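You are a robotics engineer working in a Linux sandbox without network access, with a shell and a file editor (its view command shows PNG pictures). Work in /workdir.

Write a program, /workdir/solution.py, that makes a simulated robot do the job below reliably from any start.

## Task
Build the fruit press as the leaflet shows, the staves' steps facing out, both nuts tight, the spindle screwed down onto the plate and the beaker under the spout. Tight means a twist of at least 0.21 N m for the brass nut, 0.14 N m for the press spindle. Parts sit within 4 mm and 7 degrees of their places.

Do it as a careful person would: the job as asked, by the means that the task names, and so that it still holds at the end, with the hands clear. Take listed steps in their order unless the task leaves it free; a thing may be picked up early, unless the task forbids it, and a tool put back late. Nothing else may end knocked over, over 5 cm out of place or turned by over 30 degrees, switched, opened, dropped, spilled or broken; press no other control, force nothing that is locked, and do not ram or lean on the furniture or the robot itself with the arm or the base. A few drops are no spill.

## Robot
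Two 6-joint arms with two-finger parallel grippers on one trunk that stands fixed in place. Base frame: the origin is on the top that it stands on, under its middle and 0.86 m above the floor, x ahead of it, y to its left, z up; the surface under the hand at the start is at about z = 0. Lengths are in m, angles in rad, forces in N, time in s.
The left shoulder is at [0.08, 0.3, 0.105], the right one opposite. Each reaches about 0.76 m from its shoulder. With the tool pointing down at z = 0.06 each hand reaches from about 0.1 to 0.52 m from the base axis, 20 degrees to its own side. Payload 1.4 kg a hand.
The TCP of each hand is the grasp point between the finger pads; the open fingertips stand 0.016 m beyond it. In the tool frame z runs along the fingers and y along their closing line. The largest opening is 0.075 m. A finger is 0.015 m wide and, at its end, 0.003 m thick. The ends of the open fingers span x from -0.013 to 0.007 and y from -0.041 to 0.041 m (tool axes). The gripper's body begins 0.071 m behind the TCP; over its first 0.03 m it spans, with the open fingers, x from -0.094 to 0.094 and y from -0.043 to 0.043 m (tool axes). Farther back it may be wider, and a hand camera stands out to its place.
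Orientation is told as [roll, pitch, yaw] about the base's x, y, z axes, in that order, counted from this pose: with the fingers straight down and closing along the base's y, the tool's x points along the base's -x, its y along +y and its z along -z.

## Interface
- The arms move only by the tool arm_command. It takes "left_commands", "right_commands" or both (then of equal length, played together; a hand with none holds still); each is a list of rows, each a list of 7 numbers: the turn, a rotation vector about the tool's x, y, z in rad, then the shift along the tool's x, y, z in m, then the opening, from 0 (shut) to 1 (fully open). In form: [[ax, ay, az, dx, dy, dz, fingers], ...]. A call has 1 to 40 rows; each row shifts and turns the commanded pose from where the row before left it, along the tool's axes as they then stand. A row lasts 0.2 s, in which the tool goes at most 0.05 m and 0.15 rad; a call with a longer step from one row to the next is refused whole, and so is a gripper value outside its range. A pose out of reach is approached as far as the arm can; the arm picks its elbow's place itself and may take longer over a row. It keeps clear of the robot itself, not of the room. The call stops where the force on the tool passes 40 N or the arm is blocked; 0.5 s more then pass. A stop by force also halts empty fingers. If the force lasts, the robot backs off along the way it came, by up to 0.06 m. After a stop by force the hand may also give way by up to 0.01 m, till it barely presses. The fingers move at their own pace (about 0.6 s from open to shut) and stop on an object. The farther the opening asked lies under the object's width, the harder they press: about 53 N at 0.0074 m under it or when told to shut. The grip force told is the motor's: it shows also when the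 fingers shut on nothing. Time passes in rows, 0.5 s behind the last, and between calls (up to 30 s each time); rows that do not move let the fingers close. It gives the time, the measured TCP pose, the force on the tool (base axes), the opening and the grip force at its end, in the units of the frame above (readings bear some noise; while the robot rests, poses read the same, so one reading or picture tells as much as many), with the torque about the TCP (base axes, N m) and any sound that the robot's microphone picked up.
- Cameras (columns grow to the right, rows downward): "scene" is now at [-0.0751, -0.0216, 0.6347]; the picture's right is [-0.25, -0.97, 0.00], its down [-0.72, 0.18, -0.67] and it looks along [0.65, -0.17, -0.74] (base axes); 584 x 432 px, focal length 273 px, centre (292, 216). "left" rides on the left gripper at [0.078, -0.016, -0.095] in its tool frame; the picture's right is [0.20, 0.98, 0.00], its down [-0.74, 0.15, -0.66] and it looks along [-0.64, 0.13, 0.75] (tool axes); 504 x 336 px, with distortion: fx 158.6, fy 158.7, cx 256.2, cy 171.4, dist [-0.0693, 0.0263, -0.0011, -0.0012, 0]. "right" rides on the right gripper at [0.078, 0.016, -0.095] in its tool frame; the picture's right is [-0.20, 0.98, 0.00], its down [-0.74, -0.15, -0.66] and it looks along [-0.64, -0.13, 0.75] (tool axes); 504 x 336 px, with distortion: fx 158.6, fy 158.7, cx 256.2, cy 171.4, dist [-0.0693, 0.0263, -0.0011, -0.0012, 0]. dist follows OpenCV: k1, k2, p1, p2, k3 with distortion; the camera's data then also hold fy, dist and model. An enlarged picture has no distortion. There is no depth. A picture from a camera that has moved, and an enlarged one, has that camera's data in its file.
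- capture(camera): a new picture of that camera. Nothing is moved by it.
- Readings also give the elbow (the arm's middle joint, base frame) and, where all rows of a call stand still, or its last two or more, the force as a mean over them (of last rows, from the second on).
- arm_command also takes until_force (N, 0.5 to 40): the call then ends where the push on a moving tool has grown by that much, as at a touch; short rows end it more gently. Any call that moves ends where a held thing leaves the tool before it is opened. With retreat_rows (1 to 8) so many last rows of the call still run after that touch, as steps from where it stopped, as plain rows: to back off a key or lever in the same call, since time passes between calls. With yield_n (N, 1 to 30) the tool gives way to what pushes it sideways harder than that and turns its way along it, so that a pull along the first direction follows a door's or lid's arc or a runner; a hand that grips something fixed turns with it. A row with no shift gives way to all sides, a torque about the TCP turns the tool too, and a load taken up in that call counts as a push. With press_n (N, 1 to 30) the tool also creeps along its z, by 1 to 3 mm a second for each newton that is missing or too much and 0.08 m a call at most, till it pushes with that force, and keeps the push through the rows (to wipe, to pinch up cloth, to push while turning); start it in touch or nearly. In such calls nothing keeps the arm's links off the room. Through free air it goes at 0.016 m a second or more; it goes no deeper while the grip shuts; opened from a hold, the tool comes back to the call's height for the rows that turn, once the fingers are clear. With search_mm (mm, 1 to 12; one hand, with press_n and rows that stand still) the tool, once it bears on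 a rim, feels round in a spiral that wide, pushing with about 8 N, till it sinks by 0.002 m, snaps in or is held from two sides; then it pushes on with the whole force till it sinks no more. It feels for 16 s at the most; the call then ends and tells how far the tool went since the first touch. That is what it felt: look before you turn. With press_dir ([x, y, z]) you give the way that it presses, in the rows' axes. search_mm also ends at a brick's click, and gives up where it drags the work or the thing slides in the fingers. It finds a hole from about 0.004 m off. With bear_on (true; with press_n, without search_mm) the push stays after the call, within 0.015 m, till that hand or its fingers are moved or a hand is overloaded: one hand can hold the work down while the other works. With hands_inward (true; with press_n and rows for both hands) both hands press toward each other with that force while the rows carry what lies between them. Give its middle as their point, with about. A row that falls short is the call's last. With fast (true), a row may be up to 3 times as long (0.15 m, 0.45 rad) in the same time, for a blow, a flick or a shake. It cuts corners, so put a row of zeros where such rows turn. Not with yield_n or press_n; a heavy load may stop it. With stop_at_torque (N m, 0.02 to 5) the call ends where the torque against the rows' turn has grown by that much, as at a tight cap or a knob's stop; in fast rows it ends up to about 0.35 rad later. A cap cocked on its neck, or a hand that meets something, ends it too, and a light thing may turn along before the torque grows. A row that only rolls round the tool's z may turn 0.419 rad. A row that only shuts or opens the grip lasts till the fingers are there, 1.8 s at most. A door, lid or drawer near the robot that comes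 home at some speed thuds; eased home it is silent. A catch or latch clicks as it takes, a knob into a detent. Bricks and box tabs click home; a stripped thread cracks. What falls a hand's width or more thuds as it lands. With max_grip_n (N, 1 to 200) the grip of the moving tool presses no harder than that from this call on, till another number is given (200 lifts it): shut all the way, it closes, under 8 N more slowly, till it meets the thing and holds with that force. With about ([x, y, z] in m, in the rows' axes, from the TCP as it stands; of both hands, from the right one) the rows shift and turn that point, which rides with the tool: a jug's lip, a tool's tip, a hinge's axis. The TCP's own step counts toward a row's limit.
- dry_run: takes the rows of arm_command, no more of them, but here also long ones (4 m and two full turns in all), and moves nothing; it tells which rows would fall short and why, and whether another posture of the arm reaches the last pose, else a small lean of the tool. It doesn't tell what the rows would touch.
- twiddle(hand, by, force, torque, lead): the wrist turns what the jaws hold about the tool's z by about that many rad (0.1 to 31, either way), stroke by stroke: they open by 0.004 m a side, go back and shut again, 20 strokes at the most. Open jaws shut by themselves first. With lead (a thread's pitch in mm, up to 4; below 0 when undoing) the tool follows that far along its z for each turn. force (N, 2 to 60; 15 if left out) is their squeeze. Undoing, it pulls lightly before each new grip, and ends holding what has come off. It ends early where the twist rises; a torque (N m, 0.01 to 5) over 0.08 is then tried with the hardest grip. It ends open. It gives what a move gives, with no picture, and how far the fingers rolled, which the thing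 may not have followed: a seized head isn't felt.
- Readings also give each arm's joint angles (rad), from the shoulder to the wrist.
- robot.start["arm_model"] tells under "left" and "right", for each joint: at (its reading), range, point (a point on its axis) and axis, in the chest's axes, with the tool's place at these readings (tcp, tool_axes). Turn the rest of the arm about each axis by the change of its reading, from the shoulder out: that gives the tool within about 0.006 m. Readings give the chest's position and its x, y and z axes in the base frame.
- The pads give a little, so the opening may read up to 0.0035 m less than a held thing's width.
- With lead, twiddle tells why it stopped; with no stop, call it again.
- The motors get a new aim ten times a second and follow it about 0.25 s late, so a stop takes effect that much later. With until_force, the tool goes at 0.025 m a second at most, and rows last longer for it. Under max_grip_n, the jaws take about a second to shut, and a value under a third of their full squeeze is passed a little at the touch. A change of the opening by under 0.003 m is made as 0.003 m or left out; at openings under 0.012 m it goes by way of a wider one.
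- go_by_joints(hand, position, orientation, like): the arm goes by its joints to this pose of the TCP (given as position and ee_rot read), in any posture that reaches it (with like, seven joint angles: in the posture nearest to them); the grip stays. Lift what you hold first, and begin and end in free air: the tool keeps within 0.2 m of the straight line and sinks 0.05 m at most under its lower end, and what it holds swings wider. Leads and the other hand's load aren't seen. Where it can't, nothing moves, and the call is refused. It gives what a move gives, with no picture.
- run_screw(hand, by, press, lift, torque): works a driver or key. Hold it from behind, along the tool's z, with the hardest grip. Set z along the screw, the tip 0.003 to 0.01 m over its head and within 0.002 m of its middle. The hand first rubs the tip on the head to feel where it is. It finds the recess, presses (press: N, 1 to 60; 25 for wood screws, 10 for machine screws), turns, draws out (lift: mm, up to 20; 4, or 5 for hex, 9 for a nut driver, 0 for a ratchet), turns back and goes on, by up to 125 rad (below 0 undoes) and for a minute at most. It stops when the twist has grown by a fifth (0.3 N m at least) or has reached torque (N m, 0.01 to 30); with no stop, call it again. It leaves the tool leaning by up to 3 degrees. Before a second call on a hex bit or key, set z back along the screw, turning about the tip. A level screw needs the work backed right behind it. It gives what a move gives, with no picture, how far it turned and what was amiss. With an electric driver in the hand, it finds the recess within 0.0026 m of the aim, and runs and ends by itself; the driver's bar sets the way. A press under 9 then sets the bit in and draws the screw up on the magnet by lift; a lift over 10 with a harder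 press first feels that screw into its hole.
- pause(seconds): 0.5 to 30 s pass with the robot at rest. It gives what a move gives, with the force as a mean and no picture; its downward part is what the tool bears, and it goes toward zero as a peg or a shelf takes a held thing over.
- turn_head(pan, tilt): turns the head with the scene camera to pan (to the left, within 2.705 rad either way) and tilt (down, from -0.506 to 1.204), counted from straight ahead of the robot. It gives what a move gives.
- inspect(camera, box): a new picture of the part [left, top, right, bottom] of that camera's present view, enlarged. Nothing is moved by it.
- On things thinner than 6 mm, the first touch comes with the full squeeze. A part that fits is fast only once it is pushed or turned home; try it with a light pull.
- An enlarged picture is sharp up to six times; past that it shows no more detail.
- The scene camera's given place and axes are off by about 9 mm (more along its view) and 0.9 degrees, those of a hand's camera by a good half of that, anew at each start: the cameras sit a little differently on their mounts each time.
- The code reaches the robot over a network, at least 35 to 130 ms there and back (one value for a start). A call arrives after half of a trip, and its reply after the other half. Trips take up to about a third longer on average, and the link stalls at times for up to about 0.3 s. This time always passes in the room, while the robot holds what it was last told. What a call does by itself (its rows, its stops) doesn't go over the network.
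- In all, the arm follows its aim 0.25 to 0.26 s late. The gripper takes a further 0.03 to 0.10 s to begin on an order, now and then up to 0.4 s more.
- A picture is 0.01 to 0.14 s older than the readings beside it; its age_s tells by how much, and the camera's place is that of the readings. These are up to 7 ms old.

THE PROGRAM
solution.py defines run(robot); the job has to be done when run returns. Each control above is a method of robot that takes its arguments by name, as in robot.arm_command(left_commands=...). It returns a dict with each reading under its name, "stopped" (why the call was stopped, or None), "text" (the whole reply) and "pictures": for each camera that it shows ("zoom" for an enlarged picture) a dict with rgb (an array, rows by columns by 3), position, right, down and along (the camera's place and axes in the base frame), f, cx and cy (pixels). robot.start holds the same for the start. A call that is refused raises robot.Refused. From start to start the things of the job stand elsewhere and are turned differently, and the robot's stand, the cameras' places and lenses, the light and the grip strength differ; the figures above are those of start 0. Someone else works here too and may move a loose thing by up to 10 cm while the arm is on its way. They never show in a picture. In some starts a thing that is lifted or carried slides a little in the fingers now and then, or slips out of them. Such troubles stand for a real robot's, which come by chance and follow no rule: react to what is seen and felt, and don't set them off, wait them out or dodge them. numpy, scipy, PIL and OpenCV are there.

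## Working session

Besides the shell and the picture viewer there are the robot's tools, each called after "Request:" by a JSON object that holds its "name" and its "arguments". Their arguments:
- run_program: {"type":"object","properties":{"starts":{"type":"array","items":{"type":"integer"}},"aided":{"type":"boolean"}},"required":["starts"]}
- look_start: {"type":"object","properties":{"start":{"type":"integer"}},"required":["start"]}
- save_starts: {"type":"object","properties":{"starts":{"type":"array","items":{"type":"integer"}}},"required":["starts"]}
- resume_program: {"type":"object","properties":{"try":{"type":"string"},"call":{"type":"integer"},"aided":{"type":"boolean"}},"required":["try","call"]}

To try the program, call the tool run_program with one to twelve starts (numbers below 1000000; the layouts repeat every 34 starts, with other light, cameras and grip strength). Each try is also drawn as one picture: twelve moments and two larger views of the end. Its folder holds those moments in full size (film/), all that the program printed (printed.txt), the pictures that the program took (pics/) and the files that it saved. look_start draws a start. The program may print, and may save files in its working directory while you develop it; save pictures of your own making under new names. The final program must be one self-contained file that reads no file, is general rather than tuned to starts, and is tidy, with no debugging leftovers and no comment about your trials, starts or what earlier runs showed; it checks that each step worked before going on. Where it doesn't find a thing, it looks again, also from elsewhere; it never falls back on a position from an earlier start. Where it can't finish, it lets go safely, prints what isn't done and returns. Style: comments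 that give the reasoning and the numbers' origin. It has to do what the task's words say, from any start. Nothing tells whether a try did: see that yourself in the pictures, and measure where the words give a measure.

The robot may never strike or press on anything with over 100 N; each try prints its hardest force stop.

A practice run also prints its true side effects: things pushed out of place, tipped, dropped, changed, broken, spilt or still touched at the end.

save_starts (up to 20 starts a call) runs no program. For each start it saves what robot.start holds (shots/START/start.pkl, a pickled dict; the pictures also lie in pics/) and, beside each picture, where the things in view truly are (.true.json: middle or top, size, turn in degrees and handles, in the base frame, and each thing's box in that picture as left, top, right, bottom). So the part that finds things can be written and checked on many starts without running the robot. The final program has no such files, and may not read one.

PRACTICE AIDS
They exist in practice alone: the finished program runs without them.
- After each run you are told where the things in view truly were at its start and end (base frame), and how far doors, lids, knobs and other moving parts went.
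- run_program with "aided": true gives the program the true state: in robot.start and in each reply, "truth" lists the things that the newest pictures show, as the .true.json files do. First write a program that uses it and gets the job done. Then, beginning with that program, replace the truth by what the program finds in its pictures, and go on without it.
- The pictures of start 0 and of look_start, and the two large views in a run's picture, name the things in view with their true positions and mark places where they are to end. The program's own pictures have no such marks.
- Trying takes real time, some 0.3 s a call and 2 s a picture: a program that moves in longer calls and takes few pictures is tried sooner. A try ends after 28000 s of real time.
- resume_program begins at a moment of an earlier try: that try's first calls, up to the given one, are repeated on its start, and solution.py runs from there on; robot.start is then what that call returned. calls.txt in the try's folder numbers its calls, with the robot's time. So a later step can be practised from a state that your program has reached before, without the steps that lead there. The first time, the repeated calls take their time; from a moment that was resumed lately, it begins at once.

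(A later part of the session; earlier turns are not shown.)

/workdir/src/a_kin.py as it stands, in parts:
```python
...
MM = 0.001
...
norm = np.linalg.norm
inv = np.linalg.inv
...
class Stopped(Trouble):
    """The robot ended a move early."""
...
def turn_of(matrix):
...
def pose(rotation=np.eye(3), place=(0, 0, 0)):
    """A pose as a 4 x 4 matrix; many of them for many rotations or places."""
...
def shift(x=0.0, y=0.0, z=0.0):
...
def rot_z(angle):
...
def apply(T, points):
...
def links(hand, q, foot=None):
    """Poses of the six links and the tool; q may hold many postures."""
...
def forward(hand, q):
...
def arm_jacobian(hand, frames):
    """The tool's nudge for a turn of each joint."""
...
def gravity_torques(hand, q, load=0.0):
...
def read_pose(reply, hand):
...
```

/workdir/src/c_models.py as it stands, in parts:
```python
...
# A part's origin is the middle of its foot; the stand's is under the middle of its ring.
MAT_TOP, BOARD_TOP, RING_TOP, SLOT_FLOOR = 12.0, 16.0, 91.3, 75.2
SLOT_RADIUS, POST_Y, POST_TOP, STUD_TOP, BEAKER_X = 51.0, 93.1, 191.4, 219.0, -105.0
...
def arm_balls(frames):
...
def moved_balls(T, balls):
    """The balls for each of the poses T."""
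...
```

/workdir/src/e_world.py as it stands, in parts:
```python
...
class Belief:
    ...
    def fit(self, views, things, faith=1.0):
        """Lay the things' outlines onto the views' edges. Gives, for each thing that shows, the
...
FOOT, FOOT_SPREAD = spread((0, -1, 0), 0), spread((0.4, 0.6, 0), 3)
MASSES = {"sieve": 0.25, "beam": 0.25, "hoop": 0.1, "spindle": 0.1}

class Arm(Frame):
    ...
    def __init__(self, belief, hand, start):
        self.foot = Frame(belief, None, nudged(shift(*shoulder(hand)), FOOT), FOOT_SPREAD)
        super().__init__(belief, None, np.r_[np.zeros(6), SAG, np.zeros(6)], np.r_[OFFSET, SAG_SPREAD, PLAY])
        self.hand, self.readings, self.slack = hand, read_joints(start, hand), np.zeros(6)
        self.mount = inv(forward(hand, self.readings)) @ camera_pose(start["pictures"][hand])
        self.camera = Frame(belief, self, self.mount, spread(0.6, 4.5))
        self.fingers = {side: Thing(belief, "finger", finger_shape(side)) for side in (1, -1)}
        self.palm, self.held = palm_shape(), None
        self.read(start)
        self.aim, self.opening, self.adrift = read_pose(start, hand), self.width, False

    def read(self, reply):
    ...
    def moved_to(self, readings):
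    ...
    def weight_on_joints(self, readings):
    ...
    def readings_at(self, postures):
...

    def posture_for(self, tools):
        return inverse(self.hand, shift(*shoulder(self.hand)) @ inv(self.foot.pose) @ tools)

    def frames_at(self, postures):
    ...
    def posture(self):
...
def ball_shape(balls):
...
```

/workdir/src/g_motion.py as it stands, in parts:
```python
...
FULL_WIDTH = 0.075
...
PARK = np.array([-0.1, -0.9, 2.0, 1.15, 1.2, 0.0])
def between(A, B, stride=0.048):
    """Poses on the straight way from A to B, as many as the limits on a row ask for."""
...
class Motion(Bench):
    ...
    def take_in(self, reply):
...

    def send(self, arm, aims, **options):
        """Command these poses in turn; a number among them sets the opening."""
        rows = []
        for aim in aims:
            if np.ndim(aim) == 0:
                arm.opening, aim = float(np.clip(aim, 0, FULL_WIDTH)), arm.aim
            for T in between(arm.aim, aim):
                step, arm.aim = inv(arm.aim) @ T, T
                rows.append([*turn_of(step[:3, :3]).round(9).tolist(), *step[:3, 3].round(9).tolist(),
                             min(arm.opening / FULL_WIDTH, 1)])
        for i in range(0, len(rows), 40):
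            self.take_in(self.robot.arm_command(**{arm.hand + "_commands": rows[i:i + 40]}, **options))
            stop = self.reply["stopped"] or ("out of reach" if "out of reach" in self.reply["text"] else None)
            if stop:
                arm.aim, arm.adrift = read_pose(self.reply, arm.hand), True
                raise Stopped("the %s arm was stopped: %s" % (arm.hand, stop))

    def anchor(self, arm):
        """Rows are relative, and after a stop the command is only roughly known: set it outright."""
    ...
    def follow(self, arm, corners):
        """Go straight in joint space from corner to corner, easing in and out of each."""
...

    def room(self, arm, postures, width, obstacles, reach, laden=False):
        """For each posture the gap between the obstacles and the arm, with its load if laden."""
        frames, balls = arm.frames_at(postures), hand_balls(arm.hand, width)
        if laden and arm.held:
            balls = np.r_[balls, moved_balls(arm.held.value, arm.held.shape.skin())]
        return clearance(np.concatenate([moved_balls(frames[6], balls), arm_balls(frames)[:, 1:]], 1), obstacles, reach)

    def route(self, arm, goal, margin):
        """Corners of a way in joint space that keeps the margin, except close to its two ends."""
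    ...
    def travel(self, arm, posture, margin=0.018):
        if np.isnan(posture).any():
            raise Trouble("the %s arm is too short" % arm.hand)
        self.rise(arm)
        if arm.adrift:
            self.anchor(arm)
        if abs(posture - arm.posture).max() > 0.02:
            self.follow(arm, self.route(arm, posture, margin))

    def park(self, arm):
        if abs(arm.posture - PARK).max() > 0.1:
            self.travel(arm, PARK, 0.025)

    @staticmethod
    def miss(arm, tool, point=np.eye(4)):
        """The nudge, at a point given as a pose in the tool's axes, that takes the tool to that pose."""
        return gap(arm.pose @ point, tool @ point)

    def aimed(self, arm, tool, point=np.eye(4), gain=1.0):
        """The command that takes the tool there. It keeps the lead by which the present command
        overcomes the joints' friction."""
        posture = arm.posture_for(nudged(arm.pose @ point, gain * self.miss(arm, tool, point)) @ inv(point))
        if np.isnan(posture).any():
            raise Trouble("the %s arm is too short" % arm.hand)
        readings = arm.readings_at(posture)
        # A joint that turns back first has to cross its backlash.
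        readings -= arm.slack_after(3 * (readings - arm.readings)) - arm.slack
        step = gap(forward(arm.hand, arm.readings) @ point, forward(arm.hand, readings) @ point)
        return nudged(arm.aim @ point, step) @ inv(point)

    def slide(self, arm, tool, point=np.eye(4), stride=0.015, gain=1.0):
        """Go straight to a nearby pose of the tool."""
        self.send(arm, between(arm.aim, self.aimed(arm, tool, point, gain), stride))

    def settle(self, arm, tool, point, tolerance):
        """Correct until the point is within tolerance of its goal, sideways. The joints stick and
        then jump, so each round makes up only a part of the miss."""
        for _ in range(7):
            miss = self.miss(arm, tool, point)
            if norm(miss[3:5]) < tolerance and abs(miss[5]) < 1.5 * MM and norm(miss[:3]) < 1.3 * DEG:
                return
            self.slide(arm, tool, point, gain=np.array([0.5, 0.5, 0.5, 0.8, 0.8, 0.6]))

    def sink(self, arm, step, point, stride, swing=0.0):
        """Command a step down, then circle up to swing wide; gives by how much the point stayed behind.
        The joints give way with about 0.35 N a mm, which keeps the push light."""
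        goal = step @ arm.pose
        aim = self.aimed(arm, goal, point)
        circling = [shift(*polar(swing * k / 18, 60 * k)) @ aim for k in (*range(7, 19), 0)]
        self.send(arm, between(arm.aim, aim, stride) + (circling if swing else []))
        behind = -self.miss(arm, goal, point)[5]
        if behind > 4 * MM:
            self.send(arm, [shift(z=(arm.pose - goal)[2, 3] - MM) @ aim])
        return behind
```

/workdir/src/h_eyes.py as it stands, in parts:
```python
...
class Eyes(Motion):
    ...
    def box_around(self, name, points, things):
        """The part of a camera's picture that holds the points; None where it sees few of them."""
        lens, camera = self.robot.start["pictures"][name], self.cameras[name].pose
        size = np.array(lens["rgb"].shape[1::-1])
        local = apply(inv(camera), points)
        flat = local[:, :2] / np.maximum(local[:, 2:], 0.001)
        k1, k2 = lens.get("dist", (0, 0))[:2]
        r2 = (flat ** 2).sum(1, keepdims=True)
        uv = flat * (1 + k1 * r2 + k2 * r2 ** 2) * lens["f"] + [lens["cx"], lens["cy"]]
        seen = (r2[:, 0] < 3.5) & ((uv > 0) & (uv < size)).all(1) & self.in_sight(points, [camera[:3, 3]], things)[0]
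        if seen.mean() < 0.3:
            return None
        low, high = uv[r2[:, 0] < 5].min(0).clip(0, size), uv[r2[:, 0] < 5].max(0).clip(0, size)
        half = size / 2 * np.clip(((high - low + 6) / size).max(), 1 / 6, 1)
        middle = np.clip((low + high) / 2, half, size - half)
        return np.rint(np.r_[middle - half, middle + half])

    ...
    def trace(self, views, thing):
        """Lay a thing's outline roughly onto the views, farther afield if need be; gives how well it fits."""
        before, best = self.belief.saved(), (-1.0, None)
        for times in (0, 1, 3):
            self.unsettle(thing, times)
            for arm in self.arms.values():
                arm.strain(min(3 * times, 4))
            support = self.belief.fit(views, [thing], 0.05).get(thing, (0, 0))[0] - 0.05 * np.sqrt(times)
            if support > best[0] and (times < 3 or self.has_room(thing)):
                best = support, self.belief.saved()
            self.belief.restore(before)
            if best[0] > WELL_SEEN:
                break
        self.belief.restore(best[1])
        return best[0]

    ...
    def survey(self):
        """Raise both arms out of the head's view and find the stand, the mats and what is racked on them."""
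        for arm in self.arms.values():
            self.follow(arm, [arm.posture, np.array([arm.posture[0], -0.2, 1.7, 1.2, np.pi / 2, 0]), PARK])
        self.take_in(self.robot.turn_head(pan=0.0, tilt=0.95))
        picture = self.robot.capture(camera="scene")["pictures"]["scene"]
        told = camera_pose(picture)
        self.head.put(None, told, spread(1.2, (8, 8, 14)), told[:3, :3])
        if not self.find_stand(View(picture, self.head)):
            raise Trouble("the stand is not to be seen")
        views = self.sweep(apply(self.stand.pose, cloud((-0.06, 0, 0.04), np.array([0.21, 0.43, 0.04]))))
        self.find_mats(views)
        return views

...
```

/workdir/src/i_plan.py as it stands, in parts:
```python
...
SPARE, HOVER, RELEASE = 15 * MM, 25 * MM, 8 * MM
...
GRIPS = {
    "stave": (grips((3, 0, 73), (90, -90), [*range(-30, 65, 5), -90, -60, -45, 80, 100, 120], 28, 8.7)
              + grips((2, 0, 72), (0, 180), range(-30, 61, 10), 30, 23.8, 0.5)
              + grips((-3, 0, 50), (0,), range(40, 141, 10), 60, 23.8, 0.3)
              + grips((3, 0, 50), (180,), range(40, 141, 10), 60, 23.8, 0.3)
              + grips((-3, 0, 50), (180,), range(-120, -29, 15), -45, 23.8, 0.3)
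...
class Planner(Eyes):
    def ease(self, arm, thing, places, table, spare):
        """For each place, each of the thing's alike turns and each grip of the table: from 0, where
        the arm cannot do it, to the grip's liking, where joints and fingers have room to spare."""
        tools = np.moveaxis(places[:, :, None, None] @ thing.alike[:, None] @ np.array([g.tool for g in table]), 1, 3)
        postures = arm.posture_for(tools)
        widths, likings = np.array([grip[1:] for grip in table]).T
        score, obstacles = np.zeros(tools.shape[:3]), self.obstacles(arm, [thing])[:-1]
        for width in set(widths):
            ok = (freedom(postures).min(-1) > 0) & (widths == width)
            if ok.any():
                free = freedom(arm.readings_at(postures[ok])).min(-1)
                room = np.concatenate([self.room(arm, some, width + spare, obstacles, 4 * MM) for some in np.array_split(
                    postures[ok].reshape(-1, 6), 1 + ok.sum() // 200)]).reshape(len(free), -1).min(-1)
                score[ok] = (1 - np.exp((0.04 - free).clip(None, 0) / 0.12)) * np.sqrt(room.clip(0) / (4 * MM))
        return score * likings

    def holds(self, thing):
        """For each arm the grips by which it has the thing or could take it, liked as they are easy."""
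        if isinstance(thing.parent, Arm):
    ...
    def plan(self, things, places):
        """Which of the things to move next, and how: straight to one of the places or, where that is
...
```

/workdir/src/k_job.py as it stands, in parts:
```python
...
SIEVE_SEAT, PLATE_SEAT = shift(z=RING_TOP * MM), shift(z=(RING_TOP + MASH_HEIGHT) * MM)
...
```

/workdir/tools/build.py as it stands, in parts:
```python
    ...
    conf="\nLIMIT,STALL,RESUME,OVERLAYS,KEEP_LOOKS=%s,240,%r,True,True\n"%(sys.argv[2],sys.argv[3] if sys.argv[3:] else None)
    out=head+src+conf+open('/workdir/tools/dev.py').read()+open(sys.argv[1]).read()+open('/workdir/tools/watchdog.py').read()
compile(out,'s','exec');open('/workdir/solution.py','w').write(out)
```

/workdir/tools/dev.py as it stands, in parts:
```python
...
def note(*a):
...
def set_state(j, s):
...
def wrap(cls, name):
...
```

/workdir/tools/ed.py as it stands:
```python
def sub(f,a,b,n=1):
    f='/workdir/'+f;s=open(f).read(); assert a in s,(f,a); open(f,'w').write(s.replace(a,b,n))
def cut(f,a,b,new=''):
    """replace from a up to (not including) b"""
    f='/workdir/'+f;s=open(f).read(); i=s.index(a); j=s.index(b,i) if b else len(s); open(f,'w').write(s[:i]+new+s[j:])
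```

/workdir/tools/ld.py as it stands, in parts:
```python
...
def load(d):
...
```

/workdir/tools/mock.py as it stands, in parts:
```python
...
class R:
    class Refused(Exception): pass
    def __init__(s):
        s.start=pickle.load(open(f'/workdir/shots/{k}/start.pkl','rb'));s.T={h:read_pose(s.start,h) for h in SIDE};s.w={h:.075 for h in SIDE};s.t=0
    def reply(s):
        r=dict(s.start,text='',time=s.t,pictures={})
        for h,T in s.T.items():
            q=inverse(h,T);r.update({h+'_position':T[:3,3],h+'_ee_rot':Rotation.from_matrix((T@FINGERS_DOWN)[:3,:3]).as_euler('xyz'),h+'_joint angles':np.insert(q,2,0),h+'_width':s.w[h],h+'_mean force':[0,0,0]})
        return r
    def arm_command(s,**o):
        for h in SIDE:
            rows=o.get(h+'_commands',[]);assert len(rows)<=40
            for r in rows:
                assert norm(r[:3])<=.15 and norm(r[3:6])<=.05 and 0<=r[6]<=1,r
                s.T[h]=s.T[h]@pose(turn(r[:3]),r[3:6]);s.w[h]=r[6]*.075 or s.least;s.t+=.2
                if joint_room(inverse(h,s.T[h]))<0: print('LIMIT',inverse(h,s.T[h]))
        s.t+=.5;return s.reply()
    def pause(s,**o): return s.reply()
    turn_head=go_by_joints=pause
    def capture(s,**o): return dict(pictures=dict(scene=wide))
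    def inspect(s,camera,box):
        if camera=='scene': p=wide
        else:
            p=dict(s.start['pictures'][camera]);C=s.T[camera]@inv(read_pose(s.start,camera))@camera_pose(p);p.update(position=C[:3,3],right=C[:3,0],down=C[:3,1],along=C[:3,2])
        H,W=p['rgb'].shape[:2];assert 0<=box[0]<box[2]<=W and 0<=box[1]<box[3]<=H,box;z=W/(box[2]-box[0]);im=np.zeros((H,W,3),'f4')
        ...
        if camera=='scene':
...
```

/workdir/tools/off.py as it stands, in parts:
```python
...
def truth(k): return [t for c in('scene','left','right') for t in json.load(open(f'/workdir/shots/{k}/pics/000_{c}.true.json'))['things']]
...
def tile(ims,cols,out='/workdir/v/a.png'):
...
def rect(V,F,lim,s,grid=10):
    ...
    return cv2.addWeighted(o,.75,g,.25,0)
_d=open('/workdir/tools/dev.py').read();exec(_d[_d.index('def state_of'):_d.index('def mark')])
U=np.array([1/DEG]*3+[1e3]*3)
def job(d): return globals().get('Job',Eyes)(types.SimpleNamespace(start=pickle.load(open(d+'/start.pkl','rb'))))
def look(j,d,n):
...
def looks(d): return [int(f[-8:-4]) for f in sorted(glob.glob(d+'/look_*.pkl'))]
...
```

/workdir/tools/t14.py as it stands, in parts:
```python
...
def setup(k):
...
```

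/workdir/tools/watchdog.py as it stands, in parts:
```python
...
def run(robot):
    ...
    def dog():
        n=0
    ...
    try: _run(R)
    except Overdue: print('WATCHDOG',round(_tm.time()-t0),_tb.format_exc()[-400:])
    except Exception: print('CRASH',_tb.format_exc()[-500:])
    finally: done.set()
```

```bash
cd /workdir
for k in 7 13 14 12 4; do echo == $k; n=$(grep -n "TROUBLE the .* arm was stopped" runs/011_start$k/log.txt | head -1 | cut -d: -f1); sed -n "$((n-4)),$((n+1))p" runs/011_start$k/log.txt | cut -c1-230; done; sed -n 104,106p runs/011_start13/calls.txt | cut -c1-300
```

```text
== 7
110 129/167/13 SEAT sieve [ 0.1 -0.1 75.3  0.4  0.1 -0.3]
111 131/168/13 MARK sieve
112 131/169/13 PLAN plate 12 left score 0.86 home w 22 tilt 50 [ 0.  0. 28.]
113 134/171/13   r follow<travel 9  at [-117.5 -144.8  256. ] lead [ 0.7  0.9 -0.3 -2.   1.3 -3.9] F [1.3, 1.4, 0.3] M [0.01, -0.03, -0.04] w 13.2 0.0  
114 140/183/13 TROUBLE the left arm was stopped: stopped in row 27 (left hand): the force on the tool passed its limit at 56 N (the readings are from after the stop); the commanded pose is now the measured one
114 140/183/13   l follow<travel 30  at [  37.2 -126.3   86.3] lead [-0. -0.  0. -0.  0.  0.] F [3.2, -2.4, 1.4] M [0.05, -0.03, 0.02] w 37.3 0.1 the left arm was stopped: stopped in row 27 (left hand): the force on the tool passe
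== 13
101 135/161/13 PLAN plate 12 left score 0.95 home w 22 tilt 40 [ 0.  0. 28.]
102 136/161/13   r slide<_ 1  at [-12.   37.6 202.1] lead [-0.3 -0.4 -0.1 -0.1 -0.5  2.7] F [-0.5, -0.8, -1.6] M [0.04, 0.01, -0.01] w 13.0 0.1  
102 136/161/13      miss [-0.5  0.8 -0.2 -1.1 -1.  -5.3]
103 139/163/13   r follow<travel 11  at [-214.2 -180.1  259.5] lead [ 0.3  0.3  0.5 -2.   1.6 -3.9] F [0.3, 0.2, 1.9] M [0.03, 0.02, -0.06] w 13.0 0.0  
104 143/167/13 TROUBLE the left arm was stopped: out of reach
104 143/167/13   l follow<travel 19  at [-162.1 -188.3   68.6] lead [ 0.1 -0.   0.   0.  -0.  -0. ] F [-1.9, 2.6, -0.9] M [0.01, 0.02, -0.04] w 36.7 0.1 the left arm was stopped: out of reach 
== 14
117 134/172/15 SEAT sieve [ 0.1 -0.  60.1 -2.5 -0.1 -0.2]
118 136/173/15 MARK sieve
119 136/174/15 PLAN plate 12 left score 0.95 home w 22 tilt 40 [ 0.  0. 28.]
120 140/177/15   r follow<travel 17  at [-173.8 -239.   255. ] lead [ 0.6  0.8 -0.1 -2.3 -0.1 -5.1] F [0.8, 0.4, 1.6] M [-0.07, -0.03, -0.05] w 12.6 0.1  
121 145/183/15 TROUBLE the left arm was stopped: out of reach
121 145/183/15   l follow<travel 23  at [-197.4 -198.2   50.4] lead [ 0.   0.  -0.1 -0.   0.   0. ] F [-1.4, 2.6, -0.4] M [0.05, 0.0, 0.06] w 37.4 0.2 the left arm was stopped: out of reach 
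== 12
242 220/332/22 PLAN beaker 14 right score 0.86 home w 54 tilt 50 [ 0.  0. 32.]
243 225/335/22   l follow<travel 13  at [-178.5   76.1  254. ] lead [-0.2 -0.2  0.5 -0.4  0.2 -0.7] F [0.5, 1.4, 1.4] M [0.02, 0.04, -0.05] w 31.5 0.0  
244 225/336/22   r slide<_ 1  at [  3.1   5.9 259.2] lead [-0.1  0.3  0.4  0.9  0.8 -2.3] F [-3.5, -2.1, -2.1] M [0.03, -0.03, 0.01] w 36.9 0.0  
244 225/336/22      miss [ 0.1 -0.1 -0.1 -0.2 -0.5  1.5]
245 228/338/22 TROUBLE the right arm was stopped: out of reach
245 228/338/22   r follow<travel 11  at [-173.2  104.9  108.8] lead [-0. -0.  0. -0.  0. -0.] F [4.5, 1.1, 2.5] M [-0.04, 0.35, 0.11] w 69.0 0.1 the right arm was stopped: out of reach 
== 4
329 350/448/29      miss [ 0.1 -0.1  0.   0.4  0.5 -0.1]
330 350/449/29 look l  stave 0.62/72 | 0.87 0.79 0.31 0.65 0.69 [-0.1  0.1  0.  -0.2 -0.4 -0.1]
331 350/449/29   l slide<_ 1  at [  2.7 226.9  85. ] lead [-0.4  0.2 -0.  -1.4 -1.3 -2.6] F [0.9, 0.1, 1.2] M [0.01, 0.07, 0.0] w 23.8 0.1  
331 350/449/29      miss [-0.1  0.   0.4 -0.1  0.3  0.5]
332 352/451/29 TROUBLE the left arm was stopped: stopped in row 1 (left hand): the force on the tool passed its limit at 40 N (the readings are from after the stop); the commanded pose is now the measured one
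332 352/451/29   l shut<pick 1 {'max_grip_n': 200} at [  2.6 225.5  86.4] lead [ 0.   0.   0.1  0.  -0.   0. ] F [-1.1, 0.0, 0.4] M [-0.02, -0.03, 0.02] w 7.8 60.3 the left arm was stopped: stopped in row 1 (left hand): the force 
104 143.3 s arm_command
105 144.8 s arm_command
106 145.6 s arm_command
```

```bash
cd /workdir && for p in "7 114" "13 104" "14 121" "12 245"; do set -- $p; grep "^$2 " runs/011_start$1/sends.txt | awk '{for(i=4;i<=15;i++) printf "%.2f%s",$i,(i==9?" -> ":" "); print ""}'; done; grep -h TROUBLE runs/011_start{4,10,3,5,0,1}/log.txt | cut -c1-120 | uniq -f2 -c; cat > tools/t16.py <<'E'
from off import *
np.set_printoptions(precision=2)
for k,n in((7,111),(14,118)):
    d=f'/workdir/runs/011_start{k}';j=job(d);set_state(j,pickle.load(open(d+f'/state_{n}.pkl','rb')));a=j.arms['left']
    t,m=j.plan([j.plate],j.stand.pose@PLATE_SEAT@np.array([[shift(z=.037),np.eye(4)]]));j.arms['right'].moved_to(PARK)
    q=a.posture_for(shift(z=HOVER)@t.pose@m.grip.tool);print(np.array(j.route(a,q,.018)),[F[:3,3] for F in a.frames_at(q)[2:]])
E
cd tools; OMP_NUM_THREADS=1 python t16.py; python -c "
import cv2;i=cv2.imread('../runs/011_start13/film.png');print(i.shape)"; ls ../runs/011_start13/film
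```

```text
0.43 0.65 1.43 0.81 1.27 -0.10 -> 1.05 0.89 0.82 0.61 1.61 -0.27 
-0.12 -0.89 2.00 1.10 1.15 -0.01 -> 1.22 0.82 0.93 0.64 1.61 0.11 
0.79 0.26 1.84 1.01 1.60 0.35 -> 1.28 0.64 1.27 0.62 1.61 0.13 
0.82 0.55 0.84 0.73 1.03 -0.32 -> 1.20 0.67 1.20 0.32 1.14 -0.28 
      1 332 352/451/29 TROUBLE the left arm was stopped: stopped in row 1 (left hand): the force on the tool passed its limit at
      1 587 579/760/46 TROUBLE the right arm was stopped: out of reach
      7 588 580/761/46 TROUBLE the left arm was stopped: out of reach
      1 261 254/358/24 TROUBLE the right arm was stopped: stopped in row 8 (right hand): the arm was blocked (hand on the other 
      3 336 326/429/27 TROUBLE the stave is not where it should be
      1 514 509/681/36 TROUBLE the left arm was stopped: out of reach
[[-0.09 -0.9   1.99  1.16  1.21  0.  ]
 [ 0.72  0.37  1.04  0.64  1.29  0.26]
 [ 1.37  1.04  0.69  0.56  1.38 -0.14]] [array([0.11, 0.05, 0.24]), array([ 0.16, -0.19,  0.26]), array([ 0.17, -0.25,  0.21]), array([ 0.17, -0.25,  0.21]), array([ 0.17, -0.35,  0.07])]
[[-0.11 -0.89  1.99  1.14  1.19 -0.02]
 [ 1.35  0.75  1.18  0.53  1.6   0.09]] [array([0.09, 0.11, 0.3 ]), array([ 0.15, -0.14,  0.27]), array([ 0.16, -0.18,  0.22]), array([ 0.16, -0.18,  0.22]), array([ 0.18, -0.25,  0.06])]
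(1000, 1280, 3)
00_0s.png
01_8s.png
02_28s.png
03_36s.png
04_51s.png
05_66s.png
06_84s.png
07_94s.png
08_109s.png
09_117s.png
10_132s.png
11_150s.png
```

```bash
cd /workdir && s(){ awk -v a=$2 -v b=$3 '$1>=a&&$1<=b' runs/011_start$1/log.txt | grep -v " miss " | sed 's/ lead .* F / F /; s/ M \[[^]]*\]//; s/  */ /g; s/ [0-9]*\/[0-9]*\/[0-9]* / /' | cut -c1-${4:-150}; }; s 0 326 338; grep -A3 "^35[0-9] .*PLAN" runs/011_start0/log.txt | head -1| cut -c1-120; echo; s 6 186 200; grep -h "SEAT" runs/011_start{10,11,12}/log.txt | cut -d' ' -f3-; grep "JOINT.*beaker" runs/011_start11/log.txt
```

```text
326 l slide<_ 1 at [ 64.3 320.5 84.4] F [2.3, -0.4, 0.0] w 23.8 0.1 
327 l shut<pick 1 {'max_grip_n': 200} at [ 64.3 320.5 84.4] F [1.4, 1.0, 0.5] w 8.0 52.9 
328 l slide<_ 3 at [ 57.7 321.4 30.7] F [-0.7, -0.2, -1.6] w 8.0 53.0 
330 look sl stave 0.72/191 | 0.72 0.79 0.74 0.68 0.63 0.63 [-0.2 -0. 0. -0.1 -0.7 0.4]
330 PLAN stave 6 left score 0.44 spot [284. 102.8 12. ] w 8 tilt 25 [ 3.2 0.5 71.7]
331 l slide<_ 1 at [ 56.3 321.5 39. ] F [-0.2, 0.4, -1.9] w 8.0 53.2 
332 l follow<travel 25 at [-81.2 222.9 41.5] F [0.6, -0.5, 1.2] w 8.0 52.5 
334 look sl stave 0.69/166 | 0.82 0.70 0.88 0.77 0.85 [-0.3 0.9 -0.2 -1.7 -0.5 0.2]
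335 l slide<_ 1 at [-82.1 224.8 27.7] F [0.7, -1.0, 1.2] w 8.0 53.0 
336 l slide<_ 1 at [-79.2 223.4 20.5] F [0.1, -0.1, 1.0] w 8.0 52.5 
337 l slide<_ 1 at [-79.6 224. 17.2] F [1.0, 0.2, 0.4] w 8.0 52.8 
338 l sink<_ 2 at [-80.1 224.4 13.6] F [0.8, 0.5, 0.3] w 8.0 52.9 
338 SINK [-3. 2.] behind -0.6
355 369/482/49 PLAN stave 6 right score 0.72 home w 8 tilt 61 [ 2.8 -1.2 73.3]

188 look slr stand 0.76/525 beam 0.77/629 | 0.60 0.81 0.53 0.50 [-0.1 0.1 -0.2 -0.1 -0.4 -0.7] [ 0.1 -0.1 -0.1 0. -0.1 0.1]
188 JOINT 1 beam [ 1.1 2.8 -0.5 -0.4 88.3 28.6] pinch [-0.1 13.8 8.2]
188 TROUBLE the right arm is too short
188 PLAN beam 13 right score 0.90 home w 28 tilt 49 [-0.1 13.8 8.2]
189 l follow<travel 7 at [-197.9 111.1 255. ] F [-0.3, 1.1, 1.0] w 31.5 0.0 
190 r follow<travel 3 at [ -0.6 -4.2 224.4] F [-1.3, -1.6, -3.2] w 27.8 52.9 
191 l follow<travel 11 at [-164.3 18.1 284.2] F [1.1, 0.1, -1.2] w 31.5 0.1 
193 look lr stand 0.70/337 beam 0.72/280 | 0.62 0.62 0.68 0.51 [-0.1 0.2 -0.2 -0.4 -0.6 -0.6] [ 0. -0.1 0. -0.1 -0.2 -0.1]
193 JOINT 1 beam [ 1. 2.8 -0.3 -0.5 88.9 29.1] pinch [ 0. 13.9 8.3]
193 TROUBLE the right arm is too short
193 PLAN beam 13 right score 0.90 home w 28 tilt 49 [ 0. 13.9 8.3]
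194 l follow<travel 11 at [-197.2 110.6 256. ] F [-0.3, -0.3, 1.5] w 31.5 0.0 
195 r follow<travel 3 at [ 0.1 -1.2 220.4] F [-1.2, 0.0, -5.6] w 27.8 52.8 
196 l follow<travel 15 at [-125.1 83.2 303.3] F [0.4, 1.6, 0.2] w 31.5 0.1 
199 look slr stand 0.77/845 beam 0.76/571 | 0.59 0.70 0.55 0.50 [ 0. -0.1 -0. 0.5 0.1 0.2] [ 0.4 0.1 -0.1 -0. 0.2 0.1]
199 JOINT 1 beam [ 1.5 2.2 -0.4 0.3 92. 25.8] pinch [ 0. 13.7 8.1]
199 TROUBLE the right arm is too short
199 PLAN beam 13 right score 0.88 home w 28 tilt 49 [ 0. 13.7 8.1]
200 l follow<travel 15 at [-196.1 110.6 251.9] F [0.4, 0.0, -1.5] w 31.5 0.0 
SEAT sieve [ 0.1 -0.  45.3  0.8  2.1 -0.2]
SEAT plate [ 0.1 -0.9 -0.2  0.   1.9 -0.3]
SEAT beam [ 0.5 -0.1  0.  -0.1  0.4  0.2]
SEAT sieve [ 0.3  0.1 44.6 -1.5 -1.4 -0.2]
SEAT plate [-0.3  0.3 89.8 -1.2 -2.  -0.4]
SEAT beam [ 0.5 -0.1 -0.   0.2  1.1 -0.4]
SEAT beaker [ -0.6  -0.2 -75.4   1.   -0.7   2.1]
SEAT sieve [ 0.2  0.  15.  -0.2 -1.1 -0.1]
SEAT plate [  2.8  -2.5 105.2  -1.    1.5  -1.7]
SEAT beam [ 0.3  0.1 -0.3  0.4  0.6  0.3]
226 238/333/22 JOINT 1 beaker [  0.6   0.2 -74.9 -40.8  -0.3  27.4] pinch [ 0.6 -1.7 30.8]
230 240/338/23 JOINT 0.2 beaker [  0.7   0.3 -75.1 -40.4  -0.6   5. ] pinch [ 0.7 -1.9 31. ]
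```

```bash
cd /workdir && cat > tools/lg <<'E'
#!/bin/bash
# lg RUN START from to [width] [grep]
awk -v a=$3 -v b=$4 '$1>=a&&$1<=b' /workdir/runs/$1_start$2/log.txt | grep -v " miss " | grep -E "${6:-.}" | sed 's/ lead .* F / F /; s/ M \[[^]]*\]//; s/  */ /g; s/ [0-9]*\/[0-9]*\/[0-9]* / /; s/<_//; s/, / /g' | cut -c1-${5:-150}
E
chmod +x tools/lg; tools/lg 011 0 215 300 130 "TROUBLE|PLAN|MISSING|SINK"; tools/lg 011 1 470 598 130 "TROUBLE|PLAN|MISSING"; tools/lg 011 10 112 175 130 "JOINT|SINK"
cat > tools/t17.py <<'E'
from off import *
np.set_printoptions(precision=3)
R=[]
for f in sorted(glob.glob('/workdir/runs/011_*/sends.txt')):
    D=np.loadtxt(f);r=[]
    for d in D:
        h='left' if d[1]>0 else 'right';q0,q,qa,W=d[3:9],d[9:15],d[15:21],d[21:27]
        r.append(np.r_[d[1:3],q-q0,qa-q,-arm_jacobian(h,links(h,q)).T@W,gravity_torques(h,q)])
    R.append(np.array(r))
A=np.concatenate(R);A=A[abs(A[:,8:14]).max(1)<.2];dq,lead,tau,g=A[:,2:8],A[:,8:14],A[:,14:20],A[:,20:26]
for i in range(6):
    X=np.c_[lead[:,i],np.ones(len(A))];c=np.linalg.lstsq(X,tau[:,i],rcond=None)[0];m=(abs(dq[:,i])>.02)&(A[:,1]==0)
    Y=np.c_[np.sign(dq[m,i]),np.ones(m.sum()),g[m,i]];e=np.linalg.lstsq(Y,lead[m,i],rcond=None)[0]
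    print(i,'K',c,'res',np.std(X@c-tau[:,i]).round(3),np.std(tau[:,i]).round(3),'| lead mrad (dir,const,g)',e*1e3,'res',(np.std(Y@e-lead[m,i])*1e3).round(1))
E
cd tools; OMP_NUM_THREADS=1 python t17.py
```

```text
220 SINK [-6.5 2. 0. ] behind 6.2
221 SINK [-8. 4. 6.] behind 1.8
238 SINK [-10.5 2. 0. ] behind -4.6
239 SINK [-6.5 4. 0. ] behind 1.6
240 SINK [-3.6 4. 0. ] behind 3.3
250 PLAN stave 9 left score 0.43 spot [310. 111.2 12. ] w 9 tilt 30 [ 3. 0. 73.]
264 PLAN stave 9 left score 0.44 spot [290.6 46.3 12. ] w 8 tilt 30 [ 3.2 -0.2 72.4]
272 SINK [-3. 2.] behind 2.1
273 SINK [-3. 2.] behind 0.8
274 SINK [-3. 2.] behind 2.7
279 PLAN stave 9 right score 0.44 home w 9 tilt 55 [ 3. 0. 73.]
290 look MISSING | [-0. -0. -0. -0. 0. -0.]
290 look MISSING | [-0. -0. -0. -0. 0. -0.]
290 TROUBLE the stave is not where it should be
294 look r MISSING stave 0.21/97 | [-0. 0. -0. 0. -0. -0.]
493 PLAN stave 8 left score 0.48 spot [248. 45.6 16. ] w 9 tilt 35 [ 3. 0. 73.]
510 PLAN stave 8 left score 0.88 spot [ 241.5 -155.5 12. ] w 8 tilt 35 [ 3.2 0. 73.6]
514 TROUBLE the left arm was stopped: out of reach
516 PLAN stave 8 left score 0.91 spot [252.4 -50.2 12. ] w 8 tilt 35 [ 3.1 0.1 73.5]
540 PLAN stave 8 right score 0.93 home w 9 tilt 40 [ 3. 0. 73.]
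553 PLAN stave 8 right score 0.99 home w 8 tilt 39 [ 3.3 -0.7 72.6]
582 look s MISSING sieve 0.14/312 | [-0. -0. 0. -0. -0. -0.]
597 PLAN stave 7 left score 0.69 spot [325. -55.3 12. ] w 9 tilt 40 [ 3. 0. 73.]
126 JOINT 1 plate [-0.6 0.8 13.3 -2.6 -4.5 43.1] pinch [-0.1 0.2 27.3]
131 JOINT 0.2 plate [ 0.8 -1.2 14.5 -0.5 3.8 21.2] pinch [-0. 0.2 27.3]
138 SINK [-8.5 2. 0. ] behind 3.2
139 SINK [-8. 4. 6.] behind -0.5
140 SINK [-11. 4. 0.] behind 2.5
141 JOINT 0.6 plate [ 0.5 -1.1 15.3 -2.2 4.9 -0.1] pinch [ 0.5 -1.8 27. ]
165 JOINT 1 plate [ 0.3 -0.3 0.1 -0.3 -1.6 37. ] pinch [-2.3 -1.3 29.8]
170 JOINT 0.2 plate [ 0.8 0.5 -0.1 -0.2 1. 16.1] pinch [-2.3 -1.3 29.7]
0 K [9.82  0.003] res 0.299 0.304 | lead mrad (dir,const,g) [4.963 0.05  0.   ] res 8.3
1 K [14.797  0.013] res 0.601 0.629 | lead mrad (dir,const,g) [ 7.664  1.256 -0.123] res 6.1
2 K [35.738  0.008] res 0.596 0.761 | lead mrad (dir,const,g) [10.524 -1.4   -0.13 ] res 7.0
3 K [-2.551 -0.006] res 0.472 0.474 | lead mrad (dir,const,g) [ 8.101  1.377 -1.308] res 8.2
4 K [ 3.494 -0.001] res 0.125 0.13 | lead mrad (dir,const,g) [ 6.597 -0.511 -7.128] res 8.2
5 K [ 2.336 -0.005] res 0.065 0.067 | lead mrad (dir,const,g) [6.725 0.231 0.   ] res 6.7
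```

```bash
cd /workdir && tools/lg 011 0 272 294 140 | grep -v SINK; for t in sieve plate beam hoop beaker; do grep -h -B3 "JOINT 1 $t" runs/011_start{3,11,12}/log.txt | grep follow | grep -E " (5|6|4)[0-9]\.[0-9] *$" | sed "s/.* lead/$t/; s/ F .*//" | head -2; done; cd runs/011_start0; ls o_02[789]*; python -c "
import cv2,numpy as np,glob
F=sorted(glob.glob('o_02[789]*'));I=[cv2.imread(f) for f in F[:5]];I=[cv2.resize(i,None,fx=260/i.shape[0],fy=260/i.shape[0],interpolation=cv2.INTER_AREA) for i in I]
r=[np.hstack(I[:2]),np.hstack(I[2:])];w=max(x.shape[1] for x in r);cv2.imwrite('/workdir/v/a.png',np.vstack([np.pad(x,((0,0),(0,w-x.shape[1]),(0,0))) for x in r]))"
```

```text
272 l sink 2 at [-82. 166.6 14.7] F [1.4 -1.9 1.7] w 7.7 53.4 
273 l sink 2 at [-81.1 166.1 12.4] F [0.0 1.2 0.6] w 7.7 53.4 
274 l sink 2 at [-81.3 166.2 12.1] F [0.2 -0.6 3.0] w 7.7 52.9 
275 l let_go<set_down 1 at [-80.8 170.5 81.7] F [0.7 -0.6 -1.0] w 23.8 0.1 
276 l slide 2 at [-80.9 170.7 93.1] F [0.2 0.5 -1.9] w 23.8 0.1 
278 look sl stave 0.73/179 | 0.57 0.85 0.76 0.85 0.88 [ 0.5 0.7 -0.5 0.2 -0. 0.8]
279 PLAN stave 9 right score 0.44 home w 9 tilt 55 [ 3. 0. 73.]
280 l slide 1 at [-81.9 171.7 102.7] F [0.2 -0.1 -0.7] w 23.8 0.1 
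281 l follow<travel 14 at [-112.7 386. 251.9] F [0.0 -1.5 0.8] w 23.8 0.0 
282 r follow<travel 13 at [-81.8 166.9 109. ] F [-0.5 -1.9 -1.5] w 23.8 0.1 
283 look r stave 0.72/96 | 0.68 0.65 0.78 [-0. -0.5 0.7 -0.4 0.1 0. ]
284 r slide 1 at [-80. 172.4 102. ] F [0.3 -1.4 0.0] w 23.8 0.1 
285 r slide 1 at [-82. 168.8 92.5] F [0.5 1.0 1.2] w 23.8 0.0 
286 look r stave 0.72/77 | 0.88 0.92 0.79 0.64 0.62 [-0. -0.2 0. 0.6 -0.2 -0.2]
287 r slide 1 at [-81. 170.9 86.5] F [-0.7 1.2 0.8] w 23.8 0.1 
288 r slide 1 at [-81.2 170.6 86.1] F [-0.2 -2.3 0.1] w 23.8 0.1 
289 r shut<pick 1 {'max_grip_n': 200} at [-81.2 170.5 86.2] F [-0.3 -0.7 1.5] w 7.7 53.2 
290 r slide 3 at [-84.2 163.4 24.3] F [0.7 0.0 0.2] w 7.7 52.5 
290 look MISSING | [-0. -0. -0. -0. 0. -0.]
290 look MISSING | [-0. -0. -0. -0. 0. -0.]
290 TROUBLE the stave is not where it should be
291 r recover<install 1 at [-82.8 167.4 99.2] F [0.5 -0.4 -0.5] w 22.7 0.0 
292 r slide 2 at [-82.1 168.5 129.7] F [-0.4 -0.7 -1.7] w 22.7 0.2 
294 look r MISSING stave 0.21/97 | [-0. 0. -0. 0. -0. -0.]
sieve [-1.  -2.3  0.1  8.1 -0.4  6.5]
sieve [-1.8 -2.  -0.   6.8 -4.9  7.2]
plate [-0.1 -0.1  0.7  2.9  1.1  0.7]
plate [0.1 0.1 0.8 1.9 1.1 0.2]
beam [ 2.5 -1.8 -0.   1.7  8.5 14.1]
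beam [ 3.6 -2.7  0.6  3.7 14.4 16.2]
beaker [ 0.1  0.3 -0.1  1.6 -0.4 -2.3]
o_0278.jpg
o_0283.jpg
o_0286.jpg
o_0294.jpg
```

View /workdir/v/a.png

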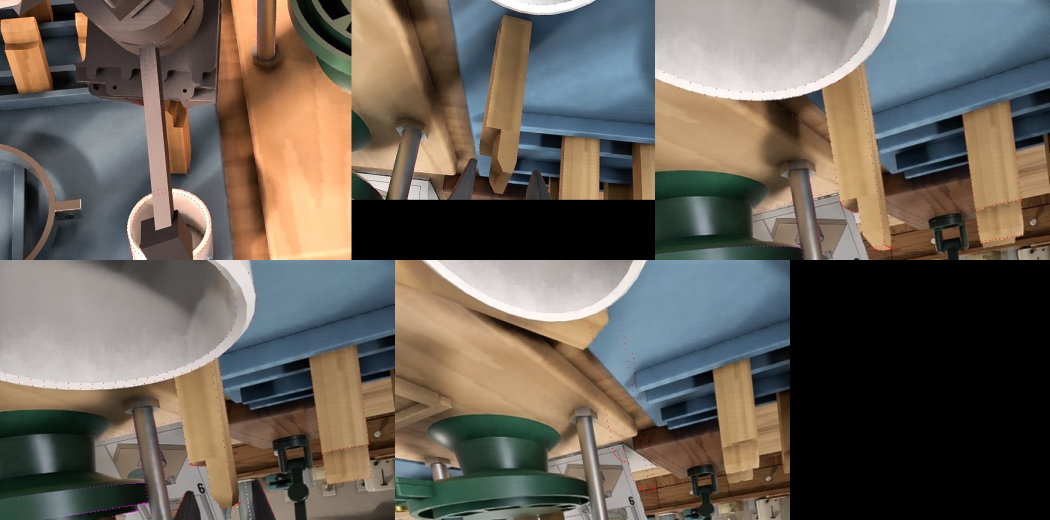

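```bash
cd /workdir && python - <<'E'
exec(open('tools/ed.py').read())
sub('src/c_models.py','12.0, 16.0, 91.3','12.0, 18.0, 91.3')
sub('src/e_world.py','MASSES = {"sieve": 0.25, "beam": 0.25, "hoop": 0.1, "spindle": 0.1}','''# The parts' masses in kg and the motors' stiffness in N m a rad, both from how far a laden arm droops.
MASSES = {"sieve": 0.28, "beam": 0.38, "hoop": 0.15, "spindle": 0.1}
STIFFNESS = np.array([160.0, 160.0, 160.0, 10.0, 10.0, 10.0])''')
sub('src/e_world.py','self.aim, self.opening, self.adrift = read_pose(start, hand), self.width, False','self.aim, self.opening = read_pose(start, hand), self.width\n        self.barred = np.full((1, 6), 9.0)')
sub('src/e_world.py','''    def posture_for(''','''    def aims_at(self, postures):
        """The commands under which the arm, drooping with its load, comes to these postures."""
        droop = (self.weight_on_joints(postures) - gravity_torques(self.hand, postures)) / STIFFNESS
        return forward(self.hand, self.readings_at(postures) - droop)

    def posture_for(''')
cut('src/g_motion.py','    def send(','    def room(','''    @staticmethod
    def rows(arm, aims):
        """Rows that command these poses in turn, where a number sets the opening; and how they end."""
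        rows, T, opening = [], arm.aim, arm.opening
        for aim in aims:
            if np.ndim(aim) == 0:
                opening, aim = float(aim), T
            for goal in between(T, aim):
                step, T = inv(T) @ goal, goal
                rows.append(np.r_[turn_of(step[:3, :3]), step[:3, 3], min(opening / FULL_WIDTH, 1)].round(9).tolist())
        return rows, T, opening

    def send(self, arm, aims, **options):
        rows, arm.aim, arm.opening = self.rows(arm, aims)
        for i in range(0, len(rows), 40):
            self.take_in(self.robot.arm_command(**{arm.hand + "_commands": rows[i:i + 40]}, **options))
            stop = self.reply["stopped"] or ("out of reach" if "out of reach" in self.reply["text"] else None)
            if stop:
                arm.aim = read_pose(self.reply, arm.hand)
                raise Stopped("the %s arm was stopped: %s" % (arm.hand, stop))

    def would_fall_short(self, arm, aims):
        rows = self.rows(arm, aims)[0][:40]
        return self.robot.dry_run(**{arm.hand + "_commands": rows})["text"]

    @staticmethod
    def paced(arm, corners):
        """Aims that go straight in joint space from corner to corner, easing in and out of each."""
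        aims = []
        for a, b in zip(corners, corners[1:]):
            T = forward(arm.hand, np.linspace(a, b, 21))
            rows = [max(norm(d[:3]) / 0.135, norm(d[3:]) / 0.04, abs(b - a).max() / 20 / 0.18)
                    for d in map(gap, T, T[1:])]
            rows = np.r_[0, np.cumsum(rows)]
            pace = np.cumsum([0.4] + [1] * int(rows[-1] + 0.3) + [0.5, 0.15])
            share = np.interp(pace / pace[-1] * rows[-1], rows, np.linspace(0, 1, 21))
            aims += list(arm.aims_at(a + share[:, None] * (b - a)))
        return aims

    def obstacles(self, arm, without=(), parked=False):
        """All that the arm must keep off. The robot swerves on its own where the hands come close,
        so the other hand is given a wide berth."""
        other = self.other(arm)
        frames = other.frames_at(PARK) if parked else other.frames
        balls = np.r_[arm_balls(frames), moved_balls(frames[6], np.array([[0, 0, -0.07, 0.1]]))] + [0, 0, 0, 0.02]
        return ([(thing.shape, thing.pose) for thing in self.fixed + self.parts
                 if thing.found and thing is not arm.held and thing not in without]
                + [(self.surroundings, self.mats[0].pose), (self.trunk, np.eye(4)), (ball_shape(balls), np.eye(4))])

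''')
sub('src/g_motion.py','''        if arm.adrift:
            self.anchor(arm)
        if abs(posture - arm.posture).max() > 0.02:
            self.follow(arm, self.route(arm, posture, margin))
''','''        if abs(posture - arm.posture).max() < 0.02:
            return
        try:
            corners = self.route(arm, posture, margin)
            aims = self.paced(arm, corners)
            self.would_fall_short(arm, aims)
            arm.moved_to(arm.readings_at(corners[-2]))
            self.send(arm, aims)
        except Trouble:
            arm.barred = np.r_[arm.barred, [posture]]
            raise
''')
sub('src/h_eyes.py','self.follow(arm, [arm.posture, np.array([arm.posture[0], -0.2, 1.7, 1.2, np.pi / 2, 0]), PARK])','raised = np.array([arm.posture[0], -0.2, 1.7, 1.2, np.pi / 2, 0])\n            self.send(arm, self.paced(arm, [arm.posture, raised, PARK]))')
sub('src/i_plan.py','score, obstacles = np.zeros(tools.shape[:3]), self.obstacles(arm, [thing])[:-1]','score, obstacles = np.zeros(tools.shape[:3]), self.obstacles(arm, [thing], True)')
sub('src/i_plan.py','''np.sqrt(room.clip(0) / (4 * MM))
''','''np.sqrt(room.clip(0) / (4 * MM))
                # Reaching far across is disliked, and so is a posture that has failed before.
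                first = postures[ok][:, 0]
                score[ok] *= (1 - 0.4 * (first[:, 0] - 0.7).clip(0)) * 0.2 ** (cdist(first, arm.barred) < 0.25).sum(1)
''')
sub('src/h_eyes.py','''            support = self.belief.fit(views, [thing], 0.05).get(thing, (0, 0))[0] - 0.05 * np.sqrt(times)''','''            # What is hidden from all the views is taken to be where it should.
            support = self.belief.fit(views, [thing], 0.05).get(thing, (1, 0))[0] - 0.05 * np.sqrt(times)''')
sub('src/h_eyes.py','''        local = apply(inv(camera), points)
        flat''','''        points = np.r_[points, (points + points.mean(0)) / 2]
        local = apply(inv(camera), points)
        flat''')
sub('src/h_eyes.py','seen.mean() < 0.3','seen.mean() < 0.2')
sub('tools/dev.py','adrift','barred')
open('tools/dev.py','a').write('''@wrap(Motion, 'would_fall_short')
def _(old, self, arm, aims):
    r = old(self, arm, aims); note('   DRY', repr(self.robot.last['text'])[:400]); return r
''')
sub('tools/mock.py',"turn_head=go_by_joints=pause","turn_head=dry_run=pause")
sub('tools/watchdog.py',"_tb.format_exc()[-400:]","''")
sub('tools/watchdog.py',"print('CRASH',_tb.format_exc()[-500:])","open('crash.txt','w').write(_tb.format_exc());print('CRASH',_tb.format_exc()[-100:])")
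E
cat > tools/t18.py <<'E'
from off import *
KS=[0,1,3,4,5,6,7,10,11,12,13,14]
def overview(k):
    d=f'/workdir/runs/011_start{k}';j=job(d);out=[]
    for n in looks(d)[:22]:
        s=pickle.load(open(d+'/look_%04d.pkl'%n,'rb'))
        if len(s['others'])==4 and j.belief.frames[s['others'][3]] is j.stand: out.append(n)
    return j,d,out
if __name__=='__main__':
    ims=[]
    for k in map(int,sys.argv[1:]):
        j,d,N=overview(k);V=look(j,d,looks(d)[0])[0];ims.append(rect(V,j.mats[1].pose@shift(z=.02)@rot_z(-np.pi/2),(-200,200,-320,80),.84,1000))
        for n in N[1:3]: ims.append(look(j,d,n)[0][0].rgb[...,::-1].astype('u1'))
    tile([np.hstack(ims[i:i+3]) for i in range(0,len(ims),3)],1)
E
cd tools; OMP_NUM_THREADS=1 python t18.py 3 11 12
```

```text
Traceback (most recent call last):
  File "/workdir/tools/t18.py", line 14, in <module>
    tile([np.hstack(ims[i:i+3]) for i in range(0,len(ims),3)],1)
          ~~~~~~~~~^^^^^^^^^^^^
ValueError: all the input array dimensions except for the concatenation axis must match exactly, but along dimension 0, the array at index 0 has size 336 and the array at index 1 has size 332
```

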